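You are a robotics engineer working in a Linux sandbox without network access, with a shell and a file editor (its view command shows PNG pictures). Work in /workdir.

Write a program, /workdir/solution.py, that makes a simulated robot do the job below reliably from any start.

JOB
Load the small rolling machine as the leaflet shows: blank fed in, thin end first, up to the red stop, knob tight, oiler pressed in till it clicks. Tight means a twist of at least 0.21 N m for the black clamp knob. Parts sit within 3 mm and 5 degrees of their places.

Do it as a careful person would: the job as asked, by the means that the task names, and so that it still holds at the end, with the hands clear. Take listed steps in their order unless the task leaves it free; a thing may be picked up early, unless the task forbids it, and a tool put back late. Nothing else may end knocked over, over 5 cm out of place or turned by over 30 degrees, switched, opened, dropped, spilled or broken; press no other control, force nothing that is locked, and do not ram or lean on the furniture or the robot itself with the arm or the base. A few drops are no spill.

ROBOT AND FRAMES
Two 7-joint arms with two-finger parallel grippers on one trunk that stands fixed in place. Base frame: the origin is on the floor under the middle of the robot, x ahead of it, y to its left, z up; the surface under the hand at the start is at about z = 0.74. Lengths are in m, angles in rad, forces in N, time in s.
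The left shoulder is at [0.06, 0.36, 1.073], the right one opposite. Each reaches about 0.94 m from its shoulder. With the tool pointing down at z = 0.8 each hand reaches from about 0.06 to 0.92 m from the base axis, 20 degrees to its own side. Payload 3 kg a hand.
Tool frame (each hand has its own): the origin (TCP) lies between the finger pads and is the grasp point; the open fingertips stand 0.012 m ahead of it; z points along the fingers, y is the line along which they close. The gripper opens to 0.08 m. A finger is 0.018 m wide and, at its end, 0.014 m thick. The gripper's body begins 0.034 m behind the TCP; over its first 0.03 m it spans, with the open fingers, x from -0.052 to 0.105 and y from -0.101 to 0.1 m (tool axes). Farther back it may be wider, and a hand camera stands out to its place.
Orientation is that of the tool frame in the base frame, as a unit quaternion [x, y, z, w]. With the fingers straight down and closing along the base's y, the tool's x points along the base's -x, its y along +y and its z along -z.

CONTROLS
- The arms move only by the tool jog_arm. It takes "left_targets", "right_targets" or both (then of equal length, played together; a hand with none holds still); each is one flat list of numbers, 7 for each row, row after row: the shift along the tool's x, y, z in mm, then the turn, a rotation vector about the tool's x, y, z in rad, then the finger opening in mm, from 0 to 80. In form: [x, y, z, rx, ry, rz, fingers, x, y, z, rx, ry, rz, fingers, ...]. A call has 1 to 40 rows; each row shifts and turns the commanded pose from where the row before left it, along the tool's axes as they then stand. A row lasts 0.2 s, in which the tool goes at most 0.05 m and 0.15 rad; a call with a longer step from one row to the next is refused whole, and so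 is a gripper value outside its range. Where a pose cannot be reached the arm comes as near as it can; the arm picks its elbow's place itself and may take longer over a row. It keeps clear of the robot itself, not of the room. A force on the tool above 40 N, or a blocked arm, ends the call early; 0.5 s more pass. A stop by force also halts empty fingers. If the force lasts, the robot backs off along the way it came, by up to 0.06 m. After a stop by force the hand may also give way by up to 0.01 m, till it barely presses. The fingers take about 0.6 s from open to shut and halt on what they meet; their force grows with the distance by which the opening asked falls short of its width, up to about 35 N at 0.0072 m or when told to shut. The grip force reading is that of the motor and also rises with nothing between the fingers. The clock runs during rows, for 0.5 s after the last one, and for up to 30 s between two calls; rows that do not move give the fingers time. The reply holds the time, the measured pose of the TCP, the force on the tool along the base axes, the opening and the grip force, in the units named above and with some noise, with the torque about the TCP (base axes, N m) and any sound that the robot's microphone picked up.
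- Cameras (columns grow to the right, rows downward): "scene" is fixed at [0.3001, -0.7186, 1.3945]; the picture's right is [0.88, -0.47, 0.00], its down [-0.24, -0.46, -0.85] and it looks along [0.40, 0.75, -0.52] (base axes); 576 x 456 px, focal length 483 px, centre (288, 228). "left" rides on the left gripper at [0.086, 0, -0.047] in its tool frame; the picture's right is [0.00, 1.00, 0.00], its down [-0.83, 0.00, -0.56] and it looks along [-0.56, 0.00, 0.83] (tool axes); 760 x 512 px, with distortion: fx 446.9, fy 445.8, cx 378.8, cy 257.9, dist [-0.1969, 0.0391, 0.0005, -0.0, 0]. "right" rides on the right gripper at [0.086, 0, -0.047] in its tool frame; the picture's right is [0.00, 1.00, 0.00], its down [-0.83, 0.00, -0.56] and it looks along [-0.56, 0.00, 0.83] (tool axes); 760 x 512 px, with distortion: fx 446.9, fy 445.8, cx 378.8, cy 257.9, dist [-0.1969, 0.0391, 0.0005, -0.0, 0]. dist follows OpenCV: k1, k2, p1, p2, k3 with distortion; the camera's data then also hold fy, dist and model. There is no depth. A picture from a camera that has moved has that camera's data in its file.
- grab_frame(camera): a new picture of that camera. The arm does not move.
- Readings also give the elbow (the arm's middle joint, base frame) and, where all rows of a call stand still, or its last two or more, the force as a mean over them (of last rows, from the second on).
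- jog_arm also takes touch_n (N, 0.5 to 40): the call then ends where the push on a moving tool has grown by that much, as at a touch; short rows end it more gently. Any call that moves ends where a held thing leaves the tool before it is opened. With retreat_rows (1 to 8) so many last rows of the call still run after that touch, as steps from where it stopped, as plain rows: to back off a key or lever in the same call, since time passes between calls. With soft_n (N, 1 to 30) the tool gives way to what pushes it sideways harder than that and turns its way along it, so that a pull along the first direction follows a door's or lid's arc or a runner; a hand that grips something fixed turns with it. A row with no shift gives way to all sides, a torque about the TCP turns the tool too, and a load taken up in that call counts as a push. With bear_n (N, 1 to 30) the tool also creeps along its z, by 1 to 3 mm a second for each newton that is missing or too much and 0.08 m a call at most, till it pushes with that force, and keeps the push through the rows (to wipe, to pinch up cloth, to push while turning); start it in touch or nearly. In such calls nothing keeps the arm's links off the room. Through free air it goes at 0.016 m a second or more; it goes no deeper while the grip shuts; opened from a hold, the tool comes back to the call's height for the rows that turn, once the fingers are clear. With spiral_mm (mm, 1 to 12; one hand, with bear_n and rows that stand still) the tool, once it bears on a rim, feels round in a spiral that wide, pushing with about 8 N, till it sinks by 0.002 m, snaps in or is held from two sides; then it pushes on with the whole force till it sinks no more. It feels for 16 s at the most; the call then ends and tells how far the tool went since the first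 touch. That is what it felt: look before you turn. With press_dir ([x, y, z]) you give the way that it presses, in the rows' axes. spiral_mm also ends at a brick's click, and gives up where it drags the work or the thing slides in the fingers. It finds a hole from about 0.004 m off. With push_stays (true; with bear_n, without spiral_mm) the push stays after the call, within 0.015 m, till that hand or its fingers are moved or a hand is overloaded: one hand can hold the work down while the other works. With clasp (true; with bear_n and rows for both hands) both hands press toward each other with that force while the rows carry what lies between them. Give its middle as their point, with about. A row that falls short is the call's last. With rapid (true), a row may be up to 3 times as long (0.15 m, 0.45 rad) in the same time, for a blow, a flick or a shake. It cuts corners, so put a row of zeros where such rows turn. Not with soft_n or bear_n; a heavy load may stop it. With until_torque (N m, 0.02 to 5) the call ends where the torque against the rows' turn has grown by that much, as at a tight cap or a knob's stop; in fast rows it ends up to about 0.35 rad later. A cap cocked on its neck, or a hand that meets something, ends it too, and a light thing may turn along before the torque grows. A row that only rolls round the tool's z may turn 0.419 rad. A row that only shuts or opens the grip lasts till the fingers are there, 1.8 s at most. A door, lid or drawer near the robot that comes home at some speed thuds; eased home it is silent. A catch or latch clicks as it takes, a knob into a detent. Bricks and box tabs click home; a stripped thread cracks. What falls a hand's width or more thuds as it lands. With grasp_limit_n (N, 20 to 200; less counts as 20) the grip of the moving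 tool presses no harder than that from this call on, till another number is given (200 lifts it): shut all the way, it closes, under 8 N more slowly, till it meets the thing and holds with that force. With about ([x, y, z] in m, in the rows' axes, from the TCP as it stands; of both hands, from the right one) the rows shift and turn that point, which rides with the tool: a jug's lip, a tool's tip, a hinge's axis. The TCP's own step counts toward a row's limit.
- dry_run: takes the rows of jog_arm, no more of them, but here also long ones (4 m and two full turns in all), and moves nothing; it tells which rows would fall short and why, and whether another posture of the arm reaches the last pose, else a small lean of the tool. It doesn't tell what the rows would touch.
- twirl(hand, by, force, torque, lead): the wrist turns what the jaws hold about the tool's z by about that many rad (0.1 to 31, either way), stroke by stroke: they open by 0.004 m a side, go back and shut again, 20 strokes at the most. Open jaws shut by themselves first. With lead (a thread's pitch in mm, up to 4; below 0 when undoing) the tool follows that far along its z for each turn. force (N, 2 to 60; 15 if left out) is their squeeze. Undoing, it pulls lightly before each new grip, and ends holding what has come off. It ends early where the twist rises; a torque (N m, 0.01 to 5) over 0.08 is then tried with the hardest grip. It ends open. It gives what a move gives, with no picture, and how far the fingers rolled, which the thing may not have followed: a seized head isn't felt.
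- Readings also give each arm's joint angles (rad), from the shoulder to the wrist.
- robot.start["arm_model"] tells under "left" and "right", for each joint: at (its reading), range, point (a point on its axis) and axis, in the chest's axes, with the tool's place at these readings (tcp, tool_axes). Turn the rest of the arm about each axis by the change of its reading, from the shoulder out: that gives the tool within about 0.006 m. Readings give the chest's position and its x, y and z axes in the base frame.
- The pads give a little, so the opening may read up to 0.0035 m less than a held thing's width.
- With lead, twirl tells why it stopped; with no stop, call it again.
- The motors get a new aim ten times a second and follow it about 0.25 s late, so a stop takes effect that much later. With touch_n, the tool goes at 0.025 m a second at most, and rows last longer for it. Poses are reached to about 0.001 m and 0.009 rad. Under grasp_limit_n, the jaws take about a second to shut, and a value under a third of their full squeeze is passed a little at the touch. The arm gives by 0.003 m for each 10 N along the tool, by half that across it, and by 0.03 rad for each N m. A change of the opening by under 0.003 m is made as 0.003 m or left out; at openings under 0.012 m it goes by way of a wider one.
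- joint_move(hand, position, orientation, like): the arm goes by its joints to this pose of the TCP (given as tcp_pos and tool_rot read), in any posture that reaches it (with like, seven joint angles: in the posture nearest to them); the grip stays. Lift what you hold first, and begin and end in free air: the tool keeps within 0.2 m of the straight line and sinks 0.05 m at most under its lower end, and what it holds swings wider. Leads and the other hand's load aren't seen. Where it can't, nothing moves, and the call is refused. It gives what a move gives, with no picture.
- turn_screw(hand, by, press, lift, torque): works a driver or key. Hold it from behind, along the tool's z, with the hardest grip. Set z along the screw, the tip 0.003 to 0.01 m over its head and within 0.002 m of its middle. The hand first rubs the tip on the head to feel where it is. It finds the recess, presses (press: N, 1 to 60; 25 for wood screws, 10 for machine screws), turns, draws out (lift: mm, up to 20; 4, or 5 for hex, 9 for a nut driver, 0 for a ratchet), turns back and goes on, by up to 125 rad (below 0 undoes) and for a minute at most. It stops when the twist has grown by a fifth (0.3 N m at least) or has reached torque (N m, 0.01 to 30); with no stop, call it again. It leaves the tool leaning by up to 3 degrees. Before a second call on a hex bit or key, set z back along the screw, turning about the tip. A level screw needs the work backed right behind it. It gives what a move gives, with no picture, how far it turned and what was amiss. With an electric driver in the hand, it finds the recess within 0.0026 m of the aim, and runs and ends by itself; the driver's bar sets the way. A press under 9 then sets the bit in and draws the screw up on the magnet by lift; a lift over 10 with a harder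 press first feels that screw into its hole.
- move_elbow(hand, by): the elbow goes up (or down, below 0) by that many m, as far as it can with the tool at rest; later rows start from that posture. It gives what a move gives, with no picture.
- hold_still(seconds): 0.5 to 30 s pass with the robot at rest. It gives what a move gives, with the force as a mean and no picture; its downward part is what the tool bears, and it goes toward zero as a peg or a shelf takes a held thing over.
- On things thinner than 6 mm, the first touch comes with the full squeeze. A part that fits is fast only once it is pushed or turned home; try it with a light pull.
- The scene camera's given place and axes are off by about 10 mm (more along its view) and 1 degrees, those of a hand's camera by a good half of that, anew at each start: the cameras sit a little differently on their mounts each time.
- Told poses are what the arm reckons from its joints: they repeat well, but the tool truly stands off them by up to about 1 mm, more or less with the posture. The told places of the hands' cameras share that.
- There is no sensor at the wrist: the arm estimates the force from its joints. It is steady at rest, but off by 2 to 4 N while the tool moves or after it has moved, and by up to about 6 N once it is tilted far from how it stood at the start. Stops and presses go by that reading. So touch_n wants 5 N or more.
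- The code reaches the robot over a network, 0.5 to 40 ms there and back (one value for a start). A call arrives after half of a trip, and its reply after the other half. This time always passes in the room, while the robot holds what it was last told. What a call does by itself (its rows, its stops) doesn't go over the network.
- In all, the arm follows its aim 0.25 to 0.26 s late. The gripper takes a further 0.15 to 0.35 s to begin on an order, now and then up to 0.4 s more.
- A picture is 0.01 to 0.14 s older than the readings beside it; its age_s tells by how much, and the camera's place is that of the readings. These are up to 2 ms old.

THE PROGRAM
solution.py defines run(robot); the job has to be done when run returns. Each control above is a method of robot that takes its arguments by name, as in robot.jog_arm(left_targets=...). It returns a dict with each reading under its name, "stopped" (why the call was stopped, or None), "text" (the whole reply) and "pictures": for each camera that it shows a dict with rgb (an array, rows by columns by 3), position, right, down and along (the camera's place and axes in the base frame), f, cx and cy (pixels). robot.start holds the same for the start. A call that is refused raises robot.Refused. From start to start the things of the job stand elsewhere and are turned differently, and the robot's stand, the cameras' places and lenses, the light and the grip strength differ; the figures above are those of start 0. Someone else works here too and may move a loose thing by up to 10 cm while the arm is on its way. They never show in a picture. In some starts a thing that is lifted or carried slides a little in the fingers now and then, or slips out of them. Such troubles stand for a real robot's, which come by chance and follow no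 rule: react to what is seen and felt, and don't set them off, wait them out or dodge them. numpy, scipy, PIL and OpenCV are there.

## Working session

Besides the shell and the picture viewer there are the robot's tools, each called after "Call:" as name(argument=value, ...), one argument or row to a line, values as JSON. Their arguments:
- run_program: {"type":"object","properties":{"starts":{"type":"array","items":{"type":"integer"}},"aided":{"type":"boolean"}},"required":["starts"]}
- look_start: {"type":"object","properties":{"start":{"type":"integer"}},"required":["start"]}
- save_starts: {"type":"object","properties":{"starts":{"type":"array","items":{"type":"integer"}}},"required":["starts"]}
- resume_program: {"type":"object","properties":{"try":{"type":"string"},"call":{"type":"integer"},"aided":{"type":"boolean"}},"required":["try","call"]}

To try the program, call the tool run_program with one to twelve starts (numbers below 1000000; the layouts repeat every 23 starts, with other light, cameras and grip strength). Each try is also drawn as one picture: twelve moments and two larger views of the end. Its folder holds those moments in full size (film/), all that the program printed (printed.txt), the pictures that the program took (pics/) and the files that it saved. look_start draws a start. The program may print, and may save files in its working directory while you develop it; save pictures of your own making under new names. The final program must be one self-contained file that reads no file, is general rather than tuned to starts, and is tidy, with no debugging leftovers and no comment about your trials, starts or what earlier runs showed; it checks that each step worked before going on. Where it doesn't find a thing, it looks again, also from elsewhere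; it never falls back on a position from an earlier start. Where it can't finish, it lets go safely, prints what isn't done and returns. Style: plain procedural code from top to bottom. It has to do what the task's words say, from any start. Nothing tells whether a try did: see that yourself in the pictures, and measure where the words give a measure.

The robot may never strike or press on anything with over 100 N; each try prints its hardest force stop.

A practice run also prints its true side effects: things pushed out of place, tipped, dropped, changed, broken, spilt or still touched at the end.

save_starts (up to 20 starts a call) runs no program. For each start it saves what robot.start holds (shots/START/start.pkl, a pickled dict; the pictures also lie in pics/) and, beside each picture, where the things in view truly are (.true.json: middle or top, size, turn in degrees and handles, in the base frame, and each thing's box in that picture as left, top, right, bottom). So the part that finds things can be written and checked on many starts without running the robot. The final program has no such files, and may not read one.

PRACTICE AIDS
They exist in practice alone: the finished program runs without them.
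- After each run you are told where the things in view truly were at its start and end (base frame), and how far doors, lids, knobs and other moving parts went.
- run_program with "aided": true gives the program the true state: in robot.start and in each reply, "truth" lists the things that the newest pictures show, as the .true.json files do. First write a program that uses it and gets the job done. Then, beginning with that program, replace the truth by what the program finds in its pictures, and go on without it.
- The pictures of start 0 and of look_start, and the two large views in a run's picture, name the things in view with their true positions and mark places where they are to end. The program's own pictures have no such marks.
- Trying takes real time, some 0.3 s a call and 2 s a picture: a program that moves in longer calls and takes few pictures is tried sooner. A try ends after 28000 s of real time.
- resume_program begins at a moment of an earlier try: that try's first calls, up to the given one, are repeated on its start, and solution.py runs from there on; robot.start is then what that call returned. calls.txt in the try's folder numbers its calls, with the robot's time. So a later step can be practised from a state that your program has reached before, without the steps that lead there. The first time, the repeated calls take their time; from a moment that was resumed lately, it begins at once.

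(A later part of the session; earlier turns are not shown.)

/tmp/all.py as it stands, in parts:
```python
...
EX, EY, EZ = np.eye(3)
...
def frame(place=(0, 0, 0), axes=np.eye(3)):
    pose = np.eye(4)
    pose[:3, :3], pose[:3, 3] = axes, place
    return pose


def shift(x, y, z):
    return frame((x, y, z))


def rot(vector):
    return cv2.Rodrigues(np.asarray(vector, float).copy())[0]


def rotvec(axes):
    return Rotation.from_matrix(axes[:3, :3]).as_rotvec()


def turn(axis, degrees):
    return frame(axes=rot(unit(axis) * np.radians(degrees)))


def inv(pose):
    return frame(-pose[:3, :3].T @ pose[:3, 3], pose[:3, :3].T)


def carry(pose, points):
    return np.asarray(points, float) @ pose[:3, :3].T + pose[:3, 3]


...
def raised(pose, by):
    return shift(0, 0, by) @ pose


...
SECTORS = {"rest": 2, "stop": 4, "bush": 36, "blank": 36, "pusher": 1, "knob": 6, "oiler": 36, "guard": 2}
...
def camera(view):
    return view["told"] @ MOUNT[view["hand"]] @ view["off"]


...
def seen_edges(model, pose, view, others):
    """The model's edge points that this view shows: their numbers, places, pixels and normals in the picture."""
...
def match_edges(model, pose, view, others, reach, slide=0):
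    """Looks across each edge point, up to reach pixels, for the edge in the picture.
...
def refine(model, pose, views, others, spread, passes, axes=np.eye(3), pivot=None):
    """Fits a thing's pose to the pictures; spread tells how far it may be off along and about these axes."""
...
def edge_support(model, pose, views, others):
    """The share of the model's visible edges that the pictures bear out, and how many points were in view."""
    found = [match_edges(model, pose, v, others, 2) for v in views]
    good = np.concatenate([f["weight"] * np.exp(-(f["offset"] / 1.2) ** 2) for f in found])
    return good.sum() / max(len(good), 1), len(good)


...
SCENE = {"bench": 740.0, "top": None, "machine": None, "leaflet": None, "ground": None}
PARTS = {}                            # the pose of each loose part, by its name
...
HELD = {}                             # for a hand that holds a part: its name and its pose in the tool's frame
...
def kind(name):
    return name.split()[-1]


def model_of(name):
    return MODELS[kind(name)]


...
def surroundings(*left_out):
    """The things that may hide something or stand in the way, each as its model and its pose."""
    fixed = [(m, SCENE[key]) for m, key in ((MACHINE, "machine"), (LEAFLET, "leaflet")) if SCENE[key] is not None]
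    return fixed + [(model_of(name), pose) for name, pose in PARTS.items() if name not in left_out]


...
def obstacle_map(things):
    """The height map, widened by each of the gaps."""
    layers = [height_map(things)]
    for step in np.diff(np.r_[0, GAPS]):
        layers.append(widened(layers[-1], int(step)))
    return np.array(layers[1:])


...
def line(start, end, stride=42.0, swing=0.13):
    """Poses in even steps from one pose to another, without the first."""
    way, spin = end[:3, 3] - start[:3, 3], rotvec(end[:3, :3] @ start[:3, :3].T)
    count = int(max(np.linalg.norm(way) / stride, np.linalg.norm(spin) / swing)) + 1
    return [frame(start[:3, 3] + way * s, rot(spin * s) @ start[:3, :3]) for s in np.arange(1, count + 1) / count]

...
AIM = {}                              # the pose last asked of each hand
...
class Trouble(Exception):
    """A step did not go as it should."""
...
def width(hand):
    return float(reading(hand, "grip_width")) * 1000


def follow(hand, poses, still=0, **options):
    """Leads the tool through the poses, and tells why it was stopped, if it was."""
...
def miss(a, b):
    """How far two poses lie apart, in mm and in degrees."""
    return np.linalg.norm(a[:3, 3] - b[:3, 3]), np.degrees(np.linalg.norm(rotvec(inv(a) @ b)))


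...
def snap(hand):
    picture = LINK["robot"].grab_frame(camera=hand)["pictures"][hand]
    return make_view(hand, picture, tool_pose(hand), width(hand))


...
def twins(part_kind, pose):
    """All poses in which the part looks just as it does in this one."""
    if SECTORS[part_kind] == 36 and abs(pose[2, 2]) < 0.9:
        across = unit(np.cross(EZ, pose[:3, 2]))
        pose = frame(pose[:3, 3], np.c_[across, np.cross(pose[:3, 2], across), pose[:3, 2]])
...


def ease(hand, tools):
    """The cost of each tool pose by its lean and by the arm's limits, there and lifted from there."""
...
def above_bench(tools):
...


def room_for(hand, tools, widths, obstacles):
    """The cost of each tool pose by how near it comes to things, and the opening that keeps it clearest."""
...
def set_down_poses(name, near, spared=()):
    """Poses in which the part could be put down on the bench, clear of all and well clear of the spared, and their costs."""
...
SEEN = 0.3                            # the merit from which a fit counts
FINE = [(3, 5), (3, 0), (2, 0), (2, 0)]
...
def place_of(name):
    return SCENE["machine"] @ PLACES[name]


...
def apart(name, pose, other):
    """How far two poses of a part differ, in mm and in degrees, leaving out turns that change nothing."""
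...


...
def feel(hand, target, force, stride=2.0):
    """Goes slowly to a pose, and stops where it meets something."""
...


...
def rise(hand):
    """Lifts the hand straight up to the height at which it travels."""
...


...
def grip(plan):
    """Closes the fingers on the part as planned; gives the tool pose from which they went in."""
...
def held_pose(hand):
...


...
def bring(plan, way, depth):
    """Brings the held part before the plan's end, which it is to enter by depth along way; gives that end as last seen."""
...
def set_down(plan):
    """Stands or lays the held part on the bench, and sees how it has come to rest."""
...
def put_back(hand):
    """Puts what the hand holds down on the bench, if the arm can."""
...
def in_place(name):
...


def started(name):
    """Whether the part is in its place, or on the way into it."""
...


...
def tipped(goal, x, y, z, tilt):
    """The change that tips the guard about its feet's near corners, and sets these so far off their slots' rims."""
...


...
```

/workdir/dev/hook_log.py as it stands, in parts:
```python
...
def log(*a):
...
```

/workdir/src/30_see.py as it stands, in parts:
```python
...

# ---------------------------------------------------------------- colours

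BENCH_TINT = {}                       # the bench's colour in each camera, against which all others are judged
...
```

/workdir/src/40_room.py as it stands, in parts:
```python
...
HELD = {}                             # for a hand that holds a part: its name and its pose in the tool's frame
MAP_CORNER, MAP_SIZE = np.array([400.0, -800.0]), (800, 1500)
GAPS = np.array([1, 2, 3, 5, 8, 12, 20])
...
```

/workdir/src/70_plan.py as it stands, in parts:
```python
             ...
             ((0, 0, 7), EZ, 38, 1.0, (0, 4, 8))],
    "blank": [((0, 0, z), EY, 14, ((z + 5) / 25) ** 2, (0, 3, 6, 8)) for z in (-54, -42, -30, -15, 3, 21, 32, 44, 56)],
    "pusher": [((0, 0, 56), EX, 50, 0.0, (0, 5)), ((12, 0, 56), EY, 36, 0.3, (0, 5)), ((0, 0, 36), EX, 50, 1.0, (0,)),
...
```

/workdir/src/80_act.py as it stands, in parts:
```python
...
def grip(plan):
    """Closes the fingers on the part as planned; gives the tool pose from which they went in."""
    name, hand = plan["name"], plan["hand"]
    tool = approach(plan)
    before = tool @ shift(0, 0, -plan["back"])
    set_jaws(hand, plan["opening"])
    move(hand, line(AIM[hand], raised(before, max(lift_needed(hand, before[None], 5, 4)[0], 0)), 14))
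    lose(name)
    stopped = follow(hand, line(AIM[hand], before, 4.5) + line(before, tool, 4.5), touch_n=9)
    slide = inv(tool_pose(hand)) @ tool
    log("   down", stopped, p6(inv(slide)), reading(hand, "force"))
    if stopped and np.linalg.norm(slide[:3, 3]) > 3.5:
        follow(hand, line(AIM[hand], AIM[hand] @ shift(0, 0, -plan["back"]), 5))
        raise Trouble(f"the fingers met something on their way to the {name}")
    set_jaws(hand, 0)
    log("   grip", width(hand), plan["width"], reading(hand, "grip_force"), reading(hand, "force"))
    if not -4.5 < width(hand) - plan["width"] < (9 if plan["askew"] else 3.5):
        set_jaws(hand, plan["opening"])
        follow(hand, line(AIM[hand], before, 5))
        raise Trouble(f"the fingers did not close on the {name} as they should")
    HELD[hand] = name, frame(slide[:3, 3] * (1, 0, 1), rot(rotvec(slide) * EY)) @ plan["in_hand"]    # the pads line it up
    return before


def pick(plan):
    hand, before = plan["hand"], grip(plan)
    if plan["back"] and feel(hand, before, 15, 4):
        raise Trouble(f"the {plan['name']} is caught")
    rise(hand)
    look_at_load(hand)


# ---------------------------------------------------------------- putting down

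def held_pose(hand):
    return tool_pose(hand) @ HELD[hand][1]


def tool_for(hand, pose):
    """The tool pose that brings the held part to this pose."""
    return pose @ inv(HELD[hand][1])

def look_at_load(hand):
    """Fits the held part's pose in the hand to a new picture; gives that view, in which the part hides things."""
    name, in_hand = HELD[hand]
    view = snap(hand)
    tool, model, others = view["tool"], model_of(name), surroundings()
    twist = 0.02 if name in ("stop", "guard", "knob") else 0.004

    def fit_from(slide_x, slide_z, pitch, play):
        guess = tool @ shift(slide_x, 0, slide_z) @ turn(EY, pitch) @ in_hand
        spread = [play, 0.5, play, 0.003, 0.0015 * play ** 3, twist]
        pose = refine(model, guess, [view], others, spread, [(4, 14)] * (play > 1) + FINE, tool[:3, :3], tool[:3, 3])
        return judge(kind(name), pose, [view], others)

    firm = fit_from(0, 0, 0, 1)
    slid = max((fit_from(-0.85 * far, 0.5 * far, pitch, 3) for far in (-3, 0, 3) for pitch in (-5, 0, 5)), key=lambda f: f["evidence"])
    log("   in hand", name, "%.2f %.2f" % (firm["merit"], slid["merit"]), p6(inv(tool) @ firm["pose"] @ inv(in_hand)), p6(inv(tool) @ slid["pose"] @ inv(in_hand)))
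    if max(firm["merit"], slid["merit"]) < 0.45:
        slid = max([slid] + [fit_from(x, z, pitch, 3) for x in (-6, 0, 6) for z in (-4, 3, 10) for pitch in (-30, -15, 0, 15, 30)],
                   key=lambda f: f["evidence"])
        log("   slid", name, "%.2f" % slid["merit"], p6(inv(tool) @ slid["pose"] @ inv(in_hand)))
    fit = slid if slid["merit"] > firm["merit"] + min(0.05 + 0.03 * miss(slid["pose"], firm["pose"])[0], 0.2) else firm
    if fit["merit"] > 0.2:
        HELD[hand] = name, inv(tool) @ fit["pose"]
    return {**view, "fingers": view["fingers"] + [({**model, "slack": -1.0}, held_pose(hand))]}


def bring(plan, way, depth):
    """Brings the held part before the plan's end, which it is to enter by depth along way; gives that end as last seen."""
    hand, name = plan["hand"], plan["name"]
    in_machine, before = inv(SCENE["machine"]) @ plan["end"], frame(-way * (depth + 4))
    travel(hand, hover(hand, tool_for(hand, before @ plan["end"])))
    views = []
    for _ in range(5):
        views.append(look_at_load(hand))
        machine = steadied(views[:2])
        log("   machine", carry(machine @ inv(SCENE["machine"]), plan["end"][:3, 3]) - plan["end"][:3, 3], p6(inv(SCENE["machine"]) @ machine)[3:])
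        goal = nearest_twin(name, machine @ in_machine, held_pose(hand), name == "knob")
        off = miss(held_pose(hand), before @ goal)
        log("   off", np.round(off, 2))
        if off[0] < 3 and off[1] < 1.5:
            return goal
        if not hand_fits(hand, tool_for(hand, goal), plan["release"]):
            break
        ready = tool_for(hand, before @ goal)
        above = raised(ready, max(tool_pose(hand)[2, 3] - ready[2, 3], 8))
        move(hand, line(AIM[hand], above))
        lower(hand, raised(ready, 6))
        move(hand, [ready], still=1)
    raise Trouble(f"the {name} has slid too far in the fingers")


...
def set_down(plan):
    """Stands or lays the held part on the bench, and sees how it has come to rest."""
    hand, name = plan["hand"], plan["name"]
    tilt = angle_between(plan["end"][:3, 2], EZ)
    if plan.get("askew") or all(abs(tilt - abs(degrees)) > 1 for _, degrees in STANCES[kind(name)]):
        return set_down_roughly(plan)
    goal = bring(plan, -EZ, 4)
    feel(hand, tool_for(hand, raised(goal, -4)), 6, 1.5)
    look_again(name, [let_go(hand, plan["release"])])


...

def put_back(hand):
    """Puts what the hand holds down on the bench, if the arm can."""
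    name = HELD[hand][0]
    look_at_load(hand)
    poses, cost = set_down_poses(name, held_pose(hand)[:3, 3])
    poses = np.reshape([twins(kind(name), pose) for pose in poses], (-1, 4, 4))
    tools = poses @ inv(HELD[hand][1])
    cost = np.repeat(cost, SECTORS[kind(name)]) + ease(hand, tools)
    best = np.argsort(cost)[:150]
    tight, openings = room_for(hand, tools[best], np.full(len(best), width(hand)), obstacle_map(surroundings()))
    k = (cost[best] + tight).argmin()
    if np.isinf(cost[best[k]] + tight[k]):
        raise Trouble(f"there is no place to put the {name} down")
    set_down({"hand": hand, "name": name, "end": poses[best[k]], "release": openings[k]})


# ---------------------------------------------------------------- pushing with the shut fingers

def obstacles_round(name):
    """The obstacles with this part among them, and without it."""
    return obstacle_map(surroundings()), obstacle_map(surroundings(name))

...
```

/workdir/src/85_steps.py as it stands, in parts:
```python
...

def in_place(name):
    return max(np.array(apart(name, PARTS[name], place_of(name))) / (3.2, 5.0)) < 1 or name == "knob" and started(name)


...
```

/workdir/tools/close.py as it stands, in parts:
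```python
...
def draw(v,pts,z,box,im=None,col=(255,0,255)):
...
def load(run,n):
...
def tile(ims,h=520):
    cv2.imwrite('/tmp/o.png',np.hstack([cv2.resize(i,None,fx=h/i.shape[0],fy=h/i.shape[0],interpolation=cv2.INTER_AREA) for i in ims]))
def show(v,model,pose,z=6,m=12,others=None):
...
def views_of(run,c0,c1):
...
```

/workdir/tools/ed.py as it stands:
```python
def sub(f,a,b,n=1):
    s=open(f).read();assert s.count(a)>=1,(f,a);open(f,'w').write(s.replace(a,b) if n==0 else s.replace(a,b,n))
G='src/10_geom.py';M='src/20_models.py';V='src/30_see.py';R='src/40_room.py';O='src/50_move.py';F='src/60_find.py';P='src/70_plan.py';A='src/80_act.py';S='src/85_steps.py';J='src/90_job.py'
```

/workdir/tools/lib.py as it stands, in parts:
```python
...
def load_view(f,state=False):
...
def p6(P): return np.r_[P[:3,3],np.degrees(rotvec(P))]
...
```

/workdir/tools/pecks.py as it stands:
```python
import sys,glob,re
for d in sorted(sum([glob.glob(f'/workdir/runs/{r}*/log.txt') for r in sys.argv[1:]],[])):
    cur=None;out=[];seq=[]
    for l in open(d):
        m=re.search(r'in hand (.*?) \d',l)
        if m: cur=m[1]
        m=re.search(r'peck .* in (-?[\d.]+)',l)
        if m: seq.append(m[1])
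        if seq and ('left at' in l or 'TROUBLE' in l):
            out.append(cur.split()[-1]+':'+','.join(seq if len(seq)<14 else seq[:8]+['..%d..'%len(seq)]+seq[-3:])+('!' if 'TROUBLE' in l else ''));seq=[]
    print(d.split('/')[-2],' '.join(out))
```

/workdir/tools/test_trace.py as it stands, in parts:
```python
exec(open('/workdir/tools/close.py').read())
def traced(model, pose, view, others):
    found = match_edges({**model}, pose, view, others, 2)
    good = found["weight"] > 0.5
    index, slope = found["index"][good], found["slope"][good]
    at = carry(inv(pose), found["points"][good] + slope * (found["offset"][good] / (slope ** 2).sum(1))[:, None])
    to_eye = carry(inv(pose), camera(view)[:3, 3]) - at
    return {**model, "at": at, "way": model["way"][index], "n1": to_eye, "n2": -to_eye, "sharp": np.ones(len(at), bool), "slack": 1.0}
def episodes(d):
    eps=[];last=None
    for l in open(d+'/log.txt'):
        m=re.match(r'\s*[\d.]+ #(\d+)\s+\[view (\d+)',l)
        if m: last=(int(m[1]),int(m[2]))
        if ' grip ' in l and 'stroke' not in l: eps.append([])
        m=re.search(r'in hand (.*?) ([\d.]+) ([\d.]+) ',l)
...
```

```bash
cd /workdir && grep "#" /tmp/t2.txt | cut -c1-250; python tools/pecks.py 049 | tail -30
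```

```text
042_start47 front rest n=88 0.83/0.86 #39 0.63>0.80(86) [-0.   0.   0.2  0.   0.3  0. ] 0.85/0.89
042_start47 rear rest n=61 0.85/0.93 #64 0.70>0.91(61) [ 0.1 -0.   0.2  0.   0.2  0.2] 0.90/0.92
042_start47 bush n=40 0.89/0.89 #114 0.75>0.90(40) [ 1.4  0.  -0.4 -0.  -4.6 -0.1]
042_start47 blank n=55 #144 0.73>0.83(55) [ 2.4  0.   0.   0.   0.  -0. ] 0.86/0.87
042_start47 pusher n=103 0.87/0.94 0.81/0.88 #192 0.55>0.90(81) [ 0.3 -0.  -0.1  0.1 -0.  -0.2]
042_start47 knob n=36 #209 0.69>0.78(36) [ 0.2  0.1 -0.  -0.   0.   0.3] 0.84/0.85
042_start53 rear rest n=91 0.85/0.89 #65 0.82>0.90(91) [ 0.1  0.   0.1 -0.   0.1 -0. ] 0.94/0.94
042_start53 bush n=69 #110 0.68>0.79(67) [-1.2 -0.   0.8 -0.   3.   0.1] 0.75/0.75
042_start53 blank n=70 #168 0.80>0.88(70) [-0.  -0.  -0.6  0.  -0.1  0.1] 0.85/0.91
042_start53 guard n=400 0.86/0.86 0.87/0.88 #364 0.47>0.82(270) [-0.1 -0.   0.1  0.   0.4  0.4]
042_start60 bush n=93 #158 0.51>0.78(92) [-1.5  0.1  0.7 -0.   2.   0.1] 0.78/0.79
042_start61 rear rest n=114 0.75/0.80 #64 0.71>0.80(112) [-0.   0.1  0.1  0.   0.4 -0.3] 0.87/0.87
042_start61 blank n=64 #318 0.63>0.87(64) [-0.   0.  -1.  -0.  -0.2 -0. ] 0.77/0.83
042_start61 guard n=459 0.87/0.87 0.80/0.82 #516 0.70>0.80(271) [-0.1 -0.1  0.1  0.1  0.   0.2]
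030_start24 front rest n=181 0.75/0.79 #39 0.65>0.75(180) [ 0.2  0.1  0.  -0.   0.  -0.1] 0.88/0.88
030_start24 rear rest n=47 0.84/0.91 #84 0.80>0.88(47) [-0.1 -0.1  0.1 -0.   0.   0. ]
030_start24 rear rest n=101 0.84/0.88 0.78/0.83 #110 0.76>0.87(76) [-0.4 -0.1  0.3  0.   0.1 -0.1]
030_start24 pusher n=113 0.99/0.99 #753 0.71>0.96(113) [ 0.1  0.   0.2  0.1  0.8 -0.6]
030_start25 front rest n=78 0.88/0.94 #38 0.85>0.93(78) [-0.1 -0.1  0.1 -0.   0.3  0. ] 0.94/0.94
030_start33 front rest n=100 0.61/0.66 #39 0.54>0.66(99) [ 0.  -0.   0.2 -0.   0.1 -0.1] 0.85/0.86
030_start33 rear rest n=106 0.65/0.67 #86 0.60>0.70(106) [ 0.  -0.   0.6  0.  -0.2  0.1] 0.75/0.76
030_start33 bush n=141 0.76/0.77 #147 0.20>0.80(71) [ 0.2  0.1  0.6  0.  -3.1  0.5] 0.94/0.95
030_start33 pusher n=103 #235 0.76>0.88(103) [-0.  -0.1  0.1  0.   0.   0.2] 0.85/0.88 0.83/0.89 #264 0.74>0.87(104) [-0.2 -0.   0.3 -0.   0.   0.1] #276 0.84>0.93(100) [-0.2 -0.   0.2 -0.   0.1  0.1]
030_start33 pusher n=104 0.88/0.93 0.82/0.89 #348 0.64>0.88(74) [ 0.1  0.  -0.2  0.   0.2  0.1]
030_start33 oiler n=36 #540 0.69>0.79(36) [ 1.6  0.1  0.3  0.   0.7 -0.1] 0.95/0.95
030_start41 stop n=196 0.85/0.88 0.81/0.82 #94 0.78>1.00(9) [ 2.3  0.  -2.1 -0.   5.1  0. ]
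030_start41 blank n=58 #178 0.66>0.80(58) [-2.5 -0.  -0.2  0.  -0.2 -0.1] 0.86/0.89
030_start41 pusher n=114 0.93/0.95 0.91/0.93 #228 0.81>0.93(113) [ 0.  -0.   0.1 -0.  -0.  -0.1] 0.95/0.95 0.95/0.95
030_start41 pusher n=131 0.92/0.94 0.89/0.92 #322 0.82>0.92(109) [ 0.1  0.1  0.   0.  -0.1 -0. ]
030_start41 guard n=366 0.91/0.92 0.86/0.86 #531 0.70>0.85(314) [-0.   0.1  0.  -0.1  0.1  0.2] 0.93/0.95 #555 0.84>0.94(302) [-0.  -0.  -0.   0.1  0.1  0.1]
049_start69 rest:5.7 rest:5.7 stop:0.7,8.4 bush:15.2 pusher:10.5,1.9,2.1,2.1 pusher:9.7,2.0 oiler:0.1,0.8,0.3,-1.4,-0.9,5.7
049_start70 rest:5.6 rest:2.5 stop:8.2 bush:3.0,3.8,1.4,3.2,1.5,2.4,3.7,1.3,..17..,4.9,1.3,15.0 pusher:10.2,1.2,5.5 oiler:5.5
049_start71 rest:5.1 rest:4.9 stop:7.9 bush:12.4,8.3,2.0,14.4
049_start72 rest:5.9 rest:5.6 stop:1.5,7.7 bush:4.9,4.8,3.2,5.2,3.9,3.3,5.0,3.0,..28..,3.0,3.3,13.1 bush:3.2,1.9,3.7,1.1,1.4,3.5,1.1,2.8,..37..,1.0,1.5,0.7! bush:2.1,0.9,2.6,0.6,1.4,2.0,0.5,2.9,..37..,0.2,0.2,-0.2! bush:3.1,2.8,3.6,1.1,1.2,3.3,1.2,2.8,..37..,0.9,1.2,0.5! bush:3.0,2.7,3.2,1.0,1.1,2.0,0.8,2.7,..37..,0.5,0.8,0.4! bush:3.1,2.2,3.8,1.0,2.3,2.5,0.7,2.7,..37..,0.6,0.6,0.1!
049_start73 rest:1.2 rest:0.7 stop:7.3 bush:15.2 pusher:9.6,5.2 oiler:5.1
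049_start74 rest:5.5 rest:5.7 stop:0.5,8.7 bush:15.0 pusher:10.3,5.3 oiler:5.9
049_start75 rest:5.9 rest:5.8 stop:8.6 bush:4.3,4.7,4.8,2.7,3.0,15.1 pusher:10.4,5.6 oiler:-1.0,-1.1,-0.9,-0.9,-0.8,-1.1,-1.1,-0.8,..37..,-0.8,1.5,1.1!
049_start76 rest:5.3 rest:0.8 stop:0.4,8.3 bush:2.9,2.6,3.3,2.5,3.0,5.2,4.5,4.9,5.5,5.3,3.8,14.6 pusher:10.1,2.0 oiler:5.0
```

```bash
cd /workdir && cat > /tmp/a.py <<'E'
import re,glob,pickle,numpy as np
from scipy.spatial.transform import Rotation
rows=[]
for d in sorted(glob.glob('/workdir/runs/0[2-9]*')):
    try: L=open(d+'/log.txt').read().split('\n')
    except: continue
    last=None;ep=None
    for l in L:
        m=re.match(r'\s*[\d.]+ #(\d+)\s+\[view (\d+)',l)
        if m: last=int(m[2])
        if ' grip ' in l and 'stroke' not in l:
            try: g=float(l.split()[5])
            except: g=0
            ep=[];rows.append((d[-11:],g,ep))
        if 'in hand blank' in l and ep is not None: ep.append((d,last))
out=[]
for r,g,ep in rows:
    if len(ep)<2: continue
    H=[list(pickle.load(open(f'{d}/v{n:03d}.pkl','rb'))['HELD'].values())[0][1] for d,n in (ep[0],ep[min(2,len(ep)-1)])]
    T=np.linalg.inv(H[0]);ang=np.degrees(np.arccos(np.clip(H[0][:3,2]@H[1][:3,2],-1,1)))
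    out.append((round((abs(T[2,3]+5))/max(g,1),2),r,g,round(T[2,3]),round(np.hypot(*T[:2,3]),1),round(ang,1)))
for o in sorted(out): print(o)
E
python /tmp/a.py
```

```text
(np.float64(0.59), '049_start70', 42.6, -30, np.float64(0.6), np.float64(0.1))
(np.float64(0.75), '049_start75', 33.3, -30, np.float64(2.8), np.float64(0.1))
(np.float64(0.76), '049_start74', 31.5, -29, np.float64(0.5), np.float64(0.2))
(np.float64(0.77), '049_start76', 34.1, 21, np.float64(0.1), np.float64(0.4))
(np.float64(0.83), '042_start53', 44.0, -42, np.float64(8.1), np.float64(0.1))
(np.float64(0.83), '049_start73', 30.1, -30, np.float64(0.2), np.float64(0.0))
(np.float64(0.91), '030_start24', 41.0, -42, np.float64(0.5), np.float64(1.5))
(np.float64(0.91), '042_start61', 40.4, -42, np.float64(8.1), np.float64(0.1))
(np.float64(1.0), '042_start47', 37.6, -42, np.float64(0.0), np.float64(4.6))
(np.float64(1.01), '049_start69', 25.8, 21, np.float64(6.1), np.float64(0.0))
(np.float64(1.14), '045_start33', 22.2, -30, np.float64(0.3), np.float64(0.0))
(np.float64(1.23), '030_start41', 29.7, -42, np.float64(3.0), np.float64(0.2))
(np.float64(1.27), '048_start60', 37.8, -53, np.float64(7.2), np.float64(0.1))
(np.float64(1.41), '047_start12', 25.9, 31, np.float64(0.4), np.float64(0.1))
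(np.float64(1.42), '046_start12', 26.2, 32, np.float64(0.4), np.float64(5.9))
(np.float64(1.42), '047_start12', 26.2, -42, np.float64(0.3), np.float64(15.3))
(np.float64(1.43), '027_start12', 26.2, -42, np.float64(0.2), np.float64(8.6))
(np.float64(1.6), '028_start17', 23.2, -42, np.float64(2.6), np.float64(0.6))
(np.float64(1.65), '030_start33', 22.3, -42, np.float64(2.9), np.float64(0.2))
(np.float64(1.66), '049_start71', 22.0, -42, np.float64(0.0), np.float64(13.2))
(np.float64(1.72), '045_start33', 22.0, -43, np.float64(0.5), np.float64(0.0))
(np.float64(1.9), '047_start12', 25.9, -54, np.float64(0.1), np.float64(3.4))
(np.float64(2.01), '047_start12', 26.1, 47, np.float64(0.1), np.float64(6.5))
(np.float64(2.76), '044_start33', 22.0, 56, np.float64(0.5), np.float64(18.0))
```

```bash
cd /workdir && tools/lg 049_start73 "===== stop" 170 | grep -v " push plan\|review\|stroke\|watch knob" | cut -c1-150 | awk '/===== bush/{s=1} /finish blank/{s=0} /===== pusher/{s=1} /===== guard/{s=0} !s'
```

```text
 148.7 #77 ===== stop call 77
 148.7 #77 plan stop via None stop left direct 5.3 detour inf
 159.3 #80 again stop 0.87 [622.39 295.59 739.94 -0.02 0. 92.43] [0.45 0.54]
 163.4 #83 down None [0.23 -0.15 0.38 -0.22 0.24 0.13] [-1.2 1.2 0.5]
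 164.7 #84 grip 25.2 26.0 29.7 [-1.3 1.2 0.5]
 166.4 #86 in hand stop 0.93 0.93 [0.37 0.04 -0.63 -0.04 0.01 -0.11] [0.46 0.03 -0.69 -0.04 -0. -0.09]
 173.6 #88 in hand stop 0.90 0.90 [-0.16 0.01 0.11 -0.01 0.01 0.35] [-0.38 0.02 0.28 -0.01 0.11 0.34]
 173.6 #88 machine [0.16 0.37 -0.13] [-0. -0.01 0.01]
 173.6 #88 off [109.06 1.]
 180.5 #92 in hand stop 0.84 0.85 [-0.09 -0.03 0.06 0.02 0.01 0.28] [-0.35 -0.02 0.27 0.03 0.17 0.25]
 180.5 #92 machine [-0.01 0.18 0.3] [-0.01 -0.01 0.03]
 180.5 #92 off [0.33 0.45]
 183.5 #94 peck [0 0] False in 7.3 [0.12 0.48 4.74 -0.08 -0.44 -0.22] [0.2 -0.6 -1.9]
 185.3 #95 home False short 0.4 [-1.5 0.2 4.8]
 185.3 #96 in hand stop 0.84 0.83 [-0.11 0.02 0.06 -0.02 -0. -0.06] [0.09 0.01 -0.16 -0.04 -0.39 -0.12]
 185.3 #96 left at [0.03 -0.37 0.36 0.09 0.25 -0.26] [-1.5 0.2 4.8]
 190.9 #101 watch stop 0.83 [0.36 -0.48 0.71 -0.08 -0.27 -1.21]
 190.9 #101 ===== finish stop call 101
 286.8 #158 ===== finish blank call 158
 289.6 #160 watch blank 0.63 [0.46 1.32 -122.14 -0.32 0.14 -0.01]
 303.8 #164 blank pushed None [0.47 -5.1 -2.16] [0. -2.1 -0.9]
 304.7 #165 blank home [0.77 0.1 -1.66] [0.3 -2.4 -0.5]
 309.4 #169 watch blank 0.78 [-0.31 -0.6 1.18 -0.01 -0.03 -0.01]
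 707.0 #386 ===== guard call 386
 707.0 #386 chain 1 1
 707.0 #386 plan guard via None guard None direct inf detour 12.3
 720.5 #389 again guard 0.72 [827. -312.88 740.14 0. 0.01 19.57] [1.59 0.05]
 724.4 #392 down None [-0.19 -0.24 -0.13 0.17 0.24 0.07] [-0.4 1.5 -0.7]
 726.4 #393 grip 23.3 24 30.1 [-0.7 1.5 -0.7]
 728.1 #395 in hand guard 0.64 0.65 [1.19 -0.08 0.81 -0.11 0.03 -0.08] [1.13 -0.09 0.86 -0.14 0.15 -0.05]
 732.4 #397 in hand guard 0.62 0.63 [0.16 0.05 -0.1 -0.18 0.01 -0.12] [0.13 0.05 -0.08 -0.19 0.05 -0.1]
 732.4 #397 machine [-0.13 0.31 -0.73] [0. 0.01 -0.06]
 732.4 #397 off [24.69 0.37]
 736.1 #401 in hand guard 0.63 0.63 [0.04 -0.03 -0.04 -0.06 0. 0.] [0.04 -0.03 -0.04 -0.06 0. 0.]
 736.1 #401 machine [-0.02 0.65 -1.04] [0. 0.01 -0.08]
 736.1 #401 off [1.14 0.14]
 744.5 #407 again guard 0.66 [652.81 -252.83 739.52 0.08 0.2 89.63] [0.35 0.21]
 744.5 #407 plan guard via None guard left direct 7.7 detour inf
 757.5 #410 again guard 0.73 [652.86 -253.54 739.49 0.07 0.2 89.85] [0.71 0.22]
 761.1 #413 down None [0.07 0.15 -0.73 0.03 0.18 0.27] [-1.3 1. -0.6]
 762.7 #414 grip 23.3 24 30.2 [-1.1 0.5 -0.7]
 764.4 #416 in hand guard 0.72 0.72 [0.32 0.15 -0.73 0.14 0.03 -0.13] [0.28 0.14 -0.73 0.14 0.09 -0.14]
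 769.8 #418 in hand guard 0.68 0.68 [-0.03 -0.05 0.02 -0.01 0. 0.02] [-0.02 -0.04 0.03 -0.02 -0.07 0.03]
 769.8 #418 machine [-0.35 -0.15 0.04] [0.01 0.02 0.01]
 769.8 #418 off [85.75 0.27]
 775.9 #422 in hand guard 0.19 0.20 [-0.03 -0.01 0.36 -0.05 0. 0.24] [0.01 -0.07 0.42 -0.04 0.5 0.47]
 775.9 #422 slid guard 0.33 [-8.57 -0.45 8.41 -0.18 12.53 1.34]
 775.9 #422 machine [-0.45 -0.25 0.07] [0.05 0.03 -0.]
 775.9 #422 off [1.09 0.4]
 781.6 #424 tip 0 [1.49 -0.83 -0.05 -0.13 -0.58 0.] [-2.1 2.5 -0.8]
 782.7 #426 in hand guard 0.19 0.19 [-0.33 -0.04 0.55 -0.03 -0. 0.28] [-0.32 -0.06 0.56 -0.01 0.12 0.46]
 782.7 #426 slid guard 0.29 [-1.9 0.18 1.23 -0.2 13.37 1.25]
 788.1 #428 tip -1 [1.54 -0.27 0.52 -0.03 -0.27 -0.05] [-0.5 2.9 3.1]
 789.2 #430 in hand guard 0.19 0.18 [-0.04 0.02 0.31 -0.14 0.02 0.08] [-0.15 0.01 0.43 -0.16 0.43 0.18]
 789.2 #430 slid guard 0.28 [-2.46 0.31 1.91 -0.2 14.25 1.09]
 794.5 #432 tip 1 [1.27 -0.52 0.42 -0.15 -0.33 0.03] [-0.6 1.7 -0.4]
 795.6 #434 in hand guard 0.19 0.19 [-0.25 0.06 0.44 -0.2 0.01 -0.05] [-0.4 0.07 0.55 -0.16 0.15 0.]
 795.6 #434 slid guard 0.29 [-3.35 -0.2 2.59 -0.13 14.19 1.27]
 801.1 #436 tip -2 [1.37 -0.63 0.33 -0.15 -0.33 0.03] [-0.8 1.2 -0.4]
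 802.2 #438 in hand guard 0.19 0.19 [0.02 -0.02 0.3 -0.13 0. 0.2] [-0.37 0.04 0.55 -0.16 0.03 0.41]
 802.2 #438 slid guard 0.30 [-3.8 -0.29 2.95 -0.28 13.68 1.37]
 807.5 #440 tip 2 [1.57 -0.34 0.11 -0.15 -0.33 0.03] [0. 2. 0.]
 808.6 #442 in hand guard 0.19 0.19 [-0.24 0. 0.47 -0.06 -0.01 0.34] [-0.39 0.01 0.59 -0.1 -0.06 0.27]
 808.6 #442 slid guard 0.28 [-4.02 0.05 3.55 -0.07 15.56 0.87]
 814.3 #444 tip -0.5 [1.74 -0.81 0.43 -0.24 -0.37 -0.14] [-0.4 0.8 -0.1]
 815.4 #446 in hand guard 0.18 0.19 [0.21 -0.09 0.16 0.06 -0.01 0.56] [-0.68 0.03 0.72 -0.11 -0.9 0.44]
 815.4 #446 slid guard 0.29 [-3.58 -0.02 2.91 -0.25 14.42 1.24]
 820.8 #448 tip 0.5 [2.09 -0.73 0.03 -0.19 -0.49 0.01] [-1.5 2. 0.]
 821.9 #450 in hand guard 0.19 0.18 [0.37 0.02 0.04 -0.2 0.01 -0.21] [0.28 0.01 0.12 -0.18 0.19 -0.13]
 821.9 #450 slid guard 0.29 [-2.45 0.07 1.72 -0.26 13.4 1.58]
 827.4 #452 tip -1.5 [1.95 -0.67 0.22 -0.26 -0.37 -0.04] [-0.2 0.8 -0.3]
 828.5 #454 in hand guard 0.19 0.19 [-0.08 -0.01 0.39 -0.12 0. 0.22] [-0.3 0.01 0.54 -0.13 0.03 0.36]
 828.5 #454 slid guard 0.28 [-3.68 -0.23 2.93 -0.29 13.98 1.4]
 833.6 #456 tip 1.5 [2.28 -0.29 0.1 -0.17 -0.48 -0.09] [-1.4 1.7 4.5]
 834.7 #458 in hand guard 0.19 0.19 [-0.09 -0.01 0.4 -0.11 -0. 0.01] [-0.05 -0.01 0.37 -0.13 -0.07 0.05]
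 834.7 #458 slid guard 0.29 [-3.63 -0.54 2.6 -0.3 12.69 1.94]
 840.2 #460 tip -3 [2.09 -0.22 0.29 -0.19 -0.49 0.01] [-0.4 2.8 -0.6]
 841.3 #462 in hand guard 0.18 0.18 [0.33 -0.03 0.11 -0.15 0.01 0.16] [0.17 -0.02 0.27 -0.17 0.4 0.25]
 841.3 #462 slid guard 0.29 [-3.44 0.23 2.92 -0.31 14.56 1.34]
 846.4 #464 tip 3 [0.78 -1.33 0.46 -0.3 -0.29 0.02] [-1.2 1.8 -0.7]
 847.5 #466 in hand guard 0.17 0.17 [-0.21 0.01 0.48 -0.12 0. 0.32] [-0.39 -0.01 0.61 -0.1 -0.24 0.38]
 847.5 #466 slid guard 0.28 [-4.66 -0.17 4.07 -0.13 15.64 1.16]
 847.5 #466 TROUBLE the guard does not go into its slots
 847.5 #466 ===== guard call 466
 855.4 #468 in hand guard 0.19 0.18 [0.46 -0.06 0.03 -0.09 0. 0.07] [0.46 -0.07 0.04 -0.08 0.09 0.11]
 855.4 #468 slid guard 0.28 [-5.26 -0.96 4.15 -0.19 13.73 1.88]
 863.4 #470 in hand guard 0.14 0.14 [0.46 -0.03 0.02 -0.13 0. 0.5] [0.48 -0.06 0.06 -0.11 0.26 0.77]
 863.4 #470 slid guard 0.30 [-1.11 0.33 0.34 -0.34 11.18 2.51]
 863.4 #470 machine [-0.57 -0.3 0.34] [-0. 0. -0.01]
 863.4 #470 off [22.34 0.38]
 869.4 #474 in hand guard 0.14 0.14 [0.39 -0.03 0.08 -0.13 0. 0.52] [0.93 -0.13 -0.24 -0.09 0.31 1.06]
 869.4 #474 slid guard 0.30 [-1.37 0.1 0.49 -0.36 11.12 2.53]
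 869.4 #474 machine [-0.45 -0.35 0.4] [-0. 0. -0.01]
 869.4 #474 off [1.34 0.38]
 879.3 #480 again guard 0.18 [709.87 442.75 740.5 -0.01 -0.2 58.77] [1.77 0.96]
 879.3 #480 TROUBLE the guard is no longer where it was
 879.3 #480 ===== guard call 480
 893.8 #488 find guard 0.70 1301 [709.75 442.59 739.69 -0.01 0.02 55.]
 893.8 #488 plan guard via None guard left direct 5.0 detour inf
 916.6 #490 again guard 0.78 [709.65 442.56 740.15 -0.01 0.01 54.93] [0.48 0.07]
 920.3 #493 down None [-0.17 -0.12 -0.22 0.07 -0.02 0.25] [-0.3 0.9 -0.5]
 921.6 #494 grip 23.3 24 30.0 [-0.3 0.9 -0.5]
 923.4 #496 in hand guard 0.76 0.76 [-0.28 0.08 0.09 -0.06 -0. -0.27] [-0.28 0.08 0.09 -0.06 -0. -0.27]
 928.0 #498 in hand guard 0.75 0.75 [-0.03 -0. 0.02 0.03 -0. 0.03] [-0.02 -0.01 0.01 0.03 -0.01 0.02]
 928.0 #498 machine [1.13 -0.11 -0.37] [0. -0.01 0.04]
 928.0 #498 off [87.23 0.4]
 934.3 #502 in hand guard 0.79 0.80 [0.03 -0.01 -0.01 -0.01 -0.02 -0.02] [0.05 -0.03 -0.02 -0.01 -0.07 -0.04]
 934.3 #502 machine [0.37 -0.52 0.05] [0.03 -0.02 0.07]
 934.3 #502 off [0.72 0.42]
 937.3 #504 tip 0 [0.36 1.62 -2.53 0.11 0.06 -0.25] [-0.3 0. -2.3]
 939.4 #505 level [-1.11 4.3 10.11 -0.31 0.57 -0.15] [1. 2.7 -1.2]
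 940.5 #506 righted [-0.25 2.92 5.2 0.23 0.35 -0.09] [0.3 -0.6 -0.7]
 942.4 #507 home False short 0.9 [1.1 0.8 4.6]
 942.4 #508 in hand guard 0.66 0.81 [0.22 -0.25 -0.11 -0.38 0.12 -0.29] [-0.1 0.01 0.08 -0.38 0.99 0.09]
 942.4 #508 left at [-0.28 -0.52 0.84 -0.59 -0.01 -0.02] [1.1 0.8 4.6]
 948.2 #513 watch guard 0.74 [-0.19 1.08 0.54 0.37 0.03 0.06]
 948.2 #513 ===== finish guard call 513
 985.1 #531 inspect front rest 0.78 [0.4 0.1]
 985.1 #531 inspect rear rest 0.79 [0.3 0.2]
 985.1 #531 inspect stop 0.47 [3.6 4.1]
 985.1 #531 inspect bush 0.61 [0.7 0.8]
 985.1 #531 inspect blank 0.65 [1.3 0.2]
 985.1 #531 inspect pusher 0.77 [0.4 0.2]
 985.1 #531 inspect knob 0.67 [0.2 9.1]
 985.1 #531 inspect oiler 0.51 [0.6 0.3]
 985.1 #531 inspect guard 0.62 [0.8 0.4]
 985.1 #531 ===== stop call 531
1002.1 #539 find stop 0.69 282 [834.96 238.25 756.3 -0.02 3.25 179.52]
1002.1 #539 ===== finish stop call 539
1053.7 #557 inspect front rest 0.78 [0.4 0.1]
1053.7 #557 inspect rear rest 0.80 [0.4 0.2]
1053.7 #557 inspect stop 0.61 [2.3 2.1]
1053.7 #557 inspect bush 0.62 [0.6 0.7]
1053.7 #557 inspect blank 0.65 [1.3 0.2]
1053.7 #557 inspect pusher 0.77 [0.4 0.2]
1053.7 #557 inspect knob 0.66 [0.3 9.1]
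1053.7 #557 inspect oiler 0.53 [0.5 0.3]
1053.7 #557 inspect guard 0.63 [0.7 0.3]
```

```bash
cd /workdir && cat > /tmp/a.py <<'E'
exec(open('/workdir/tools/close.py').read())
ns=views_of('049_start73',416,422);print(ns)
ims=[]
for n in ns[1:3]:
    v=load_view(f'/workdir/runs/049_start73/v{n:03d}.pkl',True)
    im=v['rgb'].clip(0,255).astype(np.uint8)[:,:,::-1].copy()
    for nm,ih in HELD.values():
        print(n,p6(inv(ih)),p6(v['tool']))
        _,pts,_,_=seen_edges(model_of(nm),v['tool']@ih,v,[])
        im=draw(v,pts[::3],1,None,im)
    ims.append(im)
cv2.imwrite('/tmp/o.png',np.hstack(ims[:2]))
t=v['tool'];m=model_of('guard')
for tw in range(-12,13,3):
    p=refine(m,t@ih@turn(EZ,tw),[v],surroundings(),[3,1,3,.01,.04,.05],[(4,14)]+FINE,t[:3,:3],t[:3,3])
    print(tw,edge_support(m,p,[v],surroundings()),p6(inv(t)@p@inv(ih)))
E
python /tmp/a.py
```

```text
[105, 106, 107]
106 [  -0.25   -0.12  118.92 -145.67  -83.84  -25.95] [ 835.3   194.    976.3  -145.89  -83.53  -26.14]
107 [  -0.2    -0.13  118.95 -145.64  -83.86  -25.94] [ 835.5   193.7   890.6  -146.01  -83.33  -26.13]
-12 (np.float64(0.19749824644716626), 530) [ 0.05 -0.07  0.26 -3.73 -0.61 10.34]
-9 (np.float64(0.22076963648588216), 522) [ 0.3  -0.08  0.13 -2.74 -0.14  7.85]
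-6 (np.float64(0.2932904944961376), 515) [ 0.19 -0.18  0.42 -1.32  0.89  5.84]
-3 (np.float64(0.6867787430851776), 507) [-0.09 -0.03  0.29 -1.51 -0.46  3.6 ]
0 (np.float64(0.23710356095826862), 513) [ 0.05 -0.07  0.4  -0.14  0.56  0.42]
3 (np.float64(0.20364576109498136), 513) [ 0.51 -0.02 -0.05  0.6  -0.01 -2.67]
6 (np.float64(0.17595927624358326), 510) [ 0.43 -0.07 -0.04  2.32 -0.62 -5.42]
9 (np.float64(0.19070439130379863), 497) [-0.01 -0.03  0.33  3.1  -0.21 -7.62]
12 (np.float64(0.16472222503984404), 488) [  0.35  -0.     0.07   4.08   0.1  -10.82]
```

View /tmp/o.png

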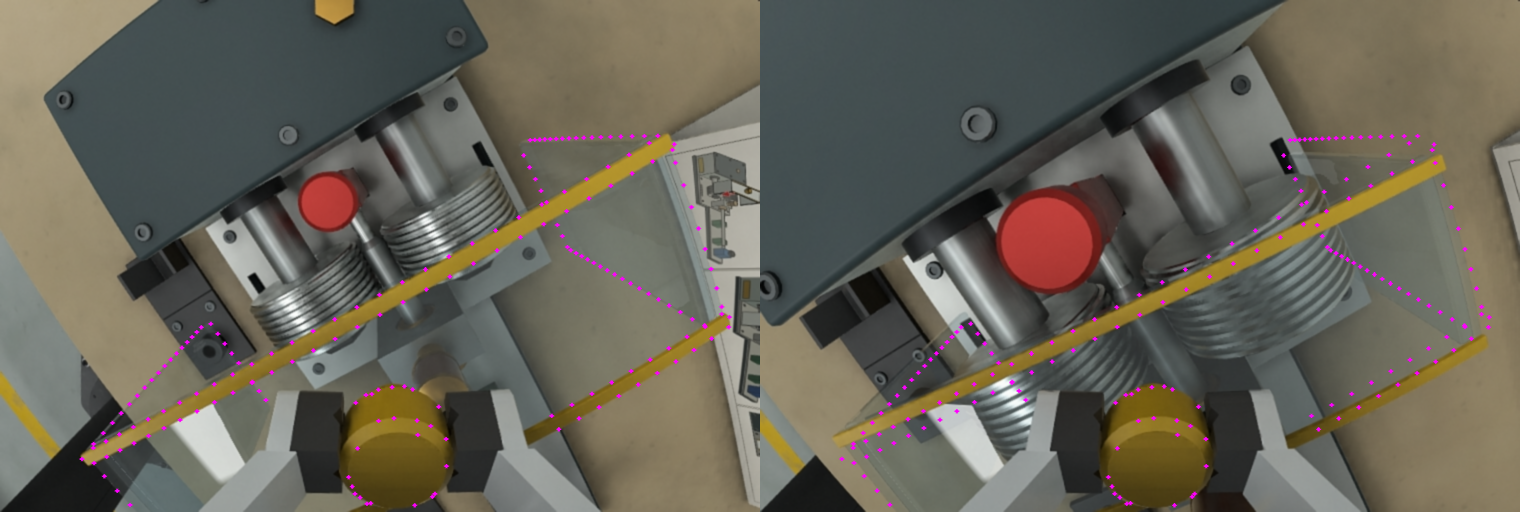

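```bash
cd /workdir && cat > /tmp/e.py <<'E'
exec(open('tools/ed.py').read())
s=open(A).read()
a=s.index('def look_at_load(hand):');b=s.index('def bring(plan, way, depth):')
s=s[:a]+'''def fit_held(hand, model, view, changes):
    """Fits a held part, which counts as unmoved unless one of these changes fits clearly better; gives its support too."""
    tool, others = view["tool"], surroundings()

    def fit(guess, play, passes):
        spread = [play, 0.5, play, 0.004 * play, 0.0015 * play ** 3, 0.02 if HELD[hand][0] in TWISTING else 0.004]
        pose = refine(model, guess, [view], others, spread, passes, tool[:3, :3], tool[:3, 3])
        support, count = edge_support(model, pose, [view], others)
        distance, angle = miss(inv(pose) @ tool, inv(HELD[hand][1]))
        return support * min(1, count / 20) - min(0.1 * distance + 0.05 * angle, 0.22) * (play > 1), support, pose

    fits = [fit(held_pose(hand), 1, FINE)]
    if fits[0][1] < 0.7:
        fits += [fit(tool @ change @ HELD[hand][1] @ turn(EZ, twist), 3, [(4, 14)] + FINE) for change, twist in changes]
    fits[0] = fits[0][0] + 0.08, *fits[0][1:]
    return max(fits, key=lambda f: f[0])[1:]


def look_at_load(hand):
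    """Follows the held part's pose in the hand by a new picture; gives that view, in which the part hides things."""
    name, view = HELD[hand][0], snap(hand)
    model, others, before = model_of(name), surroundings(), held_pose(hand)
    twists = [(np.eye(4), angle) for angle in (-3, 3, -6, 6, -9, 9, -12, 12, -16, 16) if name in TWISTING]
    if len(seen_edges(model, before, view, others)[0]) > 0.6 * len(seen_edges(model, before, view, [])[0]):
        support, pose = fit_held(hand, OUTLINES.get(hand, model), view, SLIDES + twists[:2])
        log("   in hand", name, hand in OUTLINES, "%.2f" % support, p6(inv(view["tool"]) @ pose @ inv(HELD[hand][1])))
        if support < 0.45:
            support, pose = fit_held(hand, model, view, FAR_SLIDES + twists)
            log("   slid", name, "%.2f" % support, p6(inv(view["tool"]) @ pose @ inv(HELD[hand][1])))
            OUTLINES.pop(hand, None)
        if support > SEEN:
            HELD[hand] = name, inv(view["tool"]) @ pose
            outline = traced(model, pose, view, others)
            if len(outline["at"]) >= 20:
                OUTLINES.setdefault(hand, outline)
    return {**view, "fingers": view["fingers"] + [({**model, "slack": -1.0}, held_pose(hand))]}


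'''+s[b:]
s=s.replace('''# ---------------------------------------------------------------- putting down

''','''# ---------------------------------------------------------------- putting down

TWISTING = ("stop", "guard", "knob")  # these are held by a round grip, and may turn in it
SLIDES = [(shift(-0.85 * far, 0, 0.5 * far) @ turn(EY, pitch), 0) for far in (-3, 0, 3) for pitch in (-4, 0, 4)]
FAR_SLIDES = [(shift(x, 0, z) @ turn(EY, pitch), 0) for x in (-6, 0, 6) for z in (-4, 3, 10) for pitch in (-30, -15, 0, 15, 30)]


''')
s=s.replace('''    HELD[hand] = name, frame(slide[:3, 3] * (1, 0, 1), rot(rotvec(slide) * EY)) @ plan["in_hand"]    # the pads line it up
    return before


def pick(plan):
    hand, before = plan["hand"], grip(plan)
    if plan["back"] and feel(hand, before, 15, 4):
        raise Trouble(f"the {plan['name']} is caught")
    rise(hand)
''','''    HELD[hand] = name, frame(slide[:3, 3] * (1, 0, 1), rot(rotvec(slide) * EY)) @ plan["in_hand"]    # the pads line it up
    OUTLINES.pop(hand, None)
    return before


def pick(plan):
    """Takes a part up, the way the fingers came; a bush that hangs in its holder is drawn out first."""
    name, hand = plan["name"], plan["hand"]
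    before = grip(plan)
    if name != "blank":
        look_at_load(hand)
    own = (inv(place_of(name)) @ held_pose(hand))[:3, 3]
    if name == "bush" and np.hypot(*own[:2]) < 9 and own[2] > -30:
        before = frame(place_of(name)[:3, 2] * (-30 - own[2])) @ AIM[hand]
    if follow(hand, line(AIM[hand], before, 4) + line(before, raised(before, 8), 4.5), touch_n=16):
        raise Trouble(f"the {name} is caught")
    rise(hand)
''')
a=s.index('def put_back(hand):');b=s.index('# ---------------------------------------------------------------- pushing')
s=s[:a]+'''def put_back(hand):
    """Puts what the hand holds down on the bench: level if the hand's shape allows that, else a little tipped."""
    look_at_load(hand)
    name, in_hand = HELD[hand]
    poses, spot_costs = set_down_poses(name, held_pose(hand)[:3, 3])
    level = np.reshape([twins(kind(name), pose) for pose in poses], (-1, 4, 4)) @ inv(in_hand)
    obstacles = obstacle_map(surroundings())
    for tip, fall in product((0, 8, -8, 16, -16, 28, -28, 45, -45), (0, 5, 10)):
        tools = level @ turn(EY, tip)
        tools[:, 2, 3] = SCENE["bench"] + fall - (tools[:, 2, :3] @ carry(in_hand, model_of(name)["corners"]).T).min(1)
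        cost = np.where(above_bench(tools), np.repeat(spot_costs, SECTORS[kind(name)]) + ease(hand, tools), np.inf)
        best = np.argsort(cost)[:150]
        tight, openings = room_for(hand, tools[best], np.full(len(best), width(hand)), obstacles)
        if np.isfinite(cost[best] + tight).any():
            k = (cost[best] + tight).argmin()
            log("   put back", tip, fall)
            return set_down({"hand": hand, "name": name, "end": tools[best[k]] @ in_hand, "release": openings[k], "askew": tip or fall})
    raise Trouble(f"there is no place to put the {name} down")


'''+s[b:]
s=s.replace('if plan.get("askew") or all(','if plan["askew"] or all(')
open(A,'w').write(s)
sub(R,'''MAP_CORNER, MAP_SIZE =''','''OUTLINES = {}                         # for such a hand: the part's edges as its camera has traced them
MAP_CORNER, MAP_SIZE =''')
sub(V,'''# ---------------------------------------------------------------- colours
''','''def traced(model, pose, view, others):
    """The model with only those edge points that this view shows, each moved onto its edge in the picture."""
    found = match_edges({**model}, pose, view, others, 2)
    good = found["weight"] > 0.5
    slope = found["slope"][good]
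    at = carry(inv(pose), found["points"][good] + slope * (found["offset"][good] / (slope ** 2).sum(1))[:, None])
    to_eye = carry(inv(pose), camera(view)[:3, 3]) - at
    return {**model, "at": at, "way": model["way"][found["index"][good]], "n1": to_eye, "n2": -to_eye,
            "sharp": np.ones(len(at), bool), "slack": 1.0}


# ---------------------------------------------------------------- colours
''')
sub(P,'''((z + 5) / 25) ** 2, (0, 3, 6, 8))''','''abs((z + 5) / 21) ** 3, (3, 6, 8))''')
sub(S,'''def in_place(name):
    return max(np.array(apart(name, PARTS[name], place_of(name))) / (3.2, 5.0)) < 1 or name == "knob" and started(name)''','''def in_place(name):
    return max(np.array(apart(name, PARTS[name], place_of(name))) / (3.8, 6.0)) < 1 or name == "knob" and started(name)''')
E
python /tmp/e.py && grep -n "in_place\|askew" src/*.py
```

```text
src/70_plan.py:130:    """The grasps of a part from above; failing those, the ones reached along the fingers, or else a little askew."""
src/70_plan.py:155:            "askew": apart(name, PARTS[name], start)[1] > 4,
src/80_act.py:189:    if not -4.5 < width(hand) - plan["width"] < (9 if plan["askew"] else 3.5):
src/80_act.py:355:    if plan["askew"] or all(abs(tilt - abs(degrees)) > 1 for _, degrees in STANCES[kind(name)]):
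src/80_act.py:363:    """Sets a part on the bench that was taken askew or will tip there, to be looked for afterwards."""
src/80_act.py:388:            return set_down({"hand": hand, "name": name, "end": tools[best[k]] @ in_hand, "release": openings[k], "askew": tip or fall})
src/85_steps.py:21:def in_place(name):
src/85_steps.py:28:        return in_place(name)
src/90_job.py:70:    if aside or np.isinf(direct["cost"]) or direct["askew"]:
src/90_job.py:157:        if fit["merit"] < 0.2 or not in_place(name):
```

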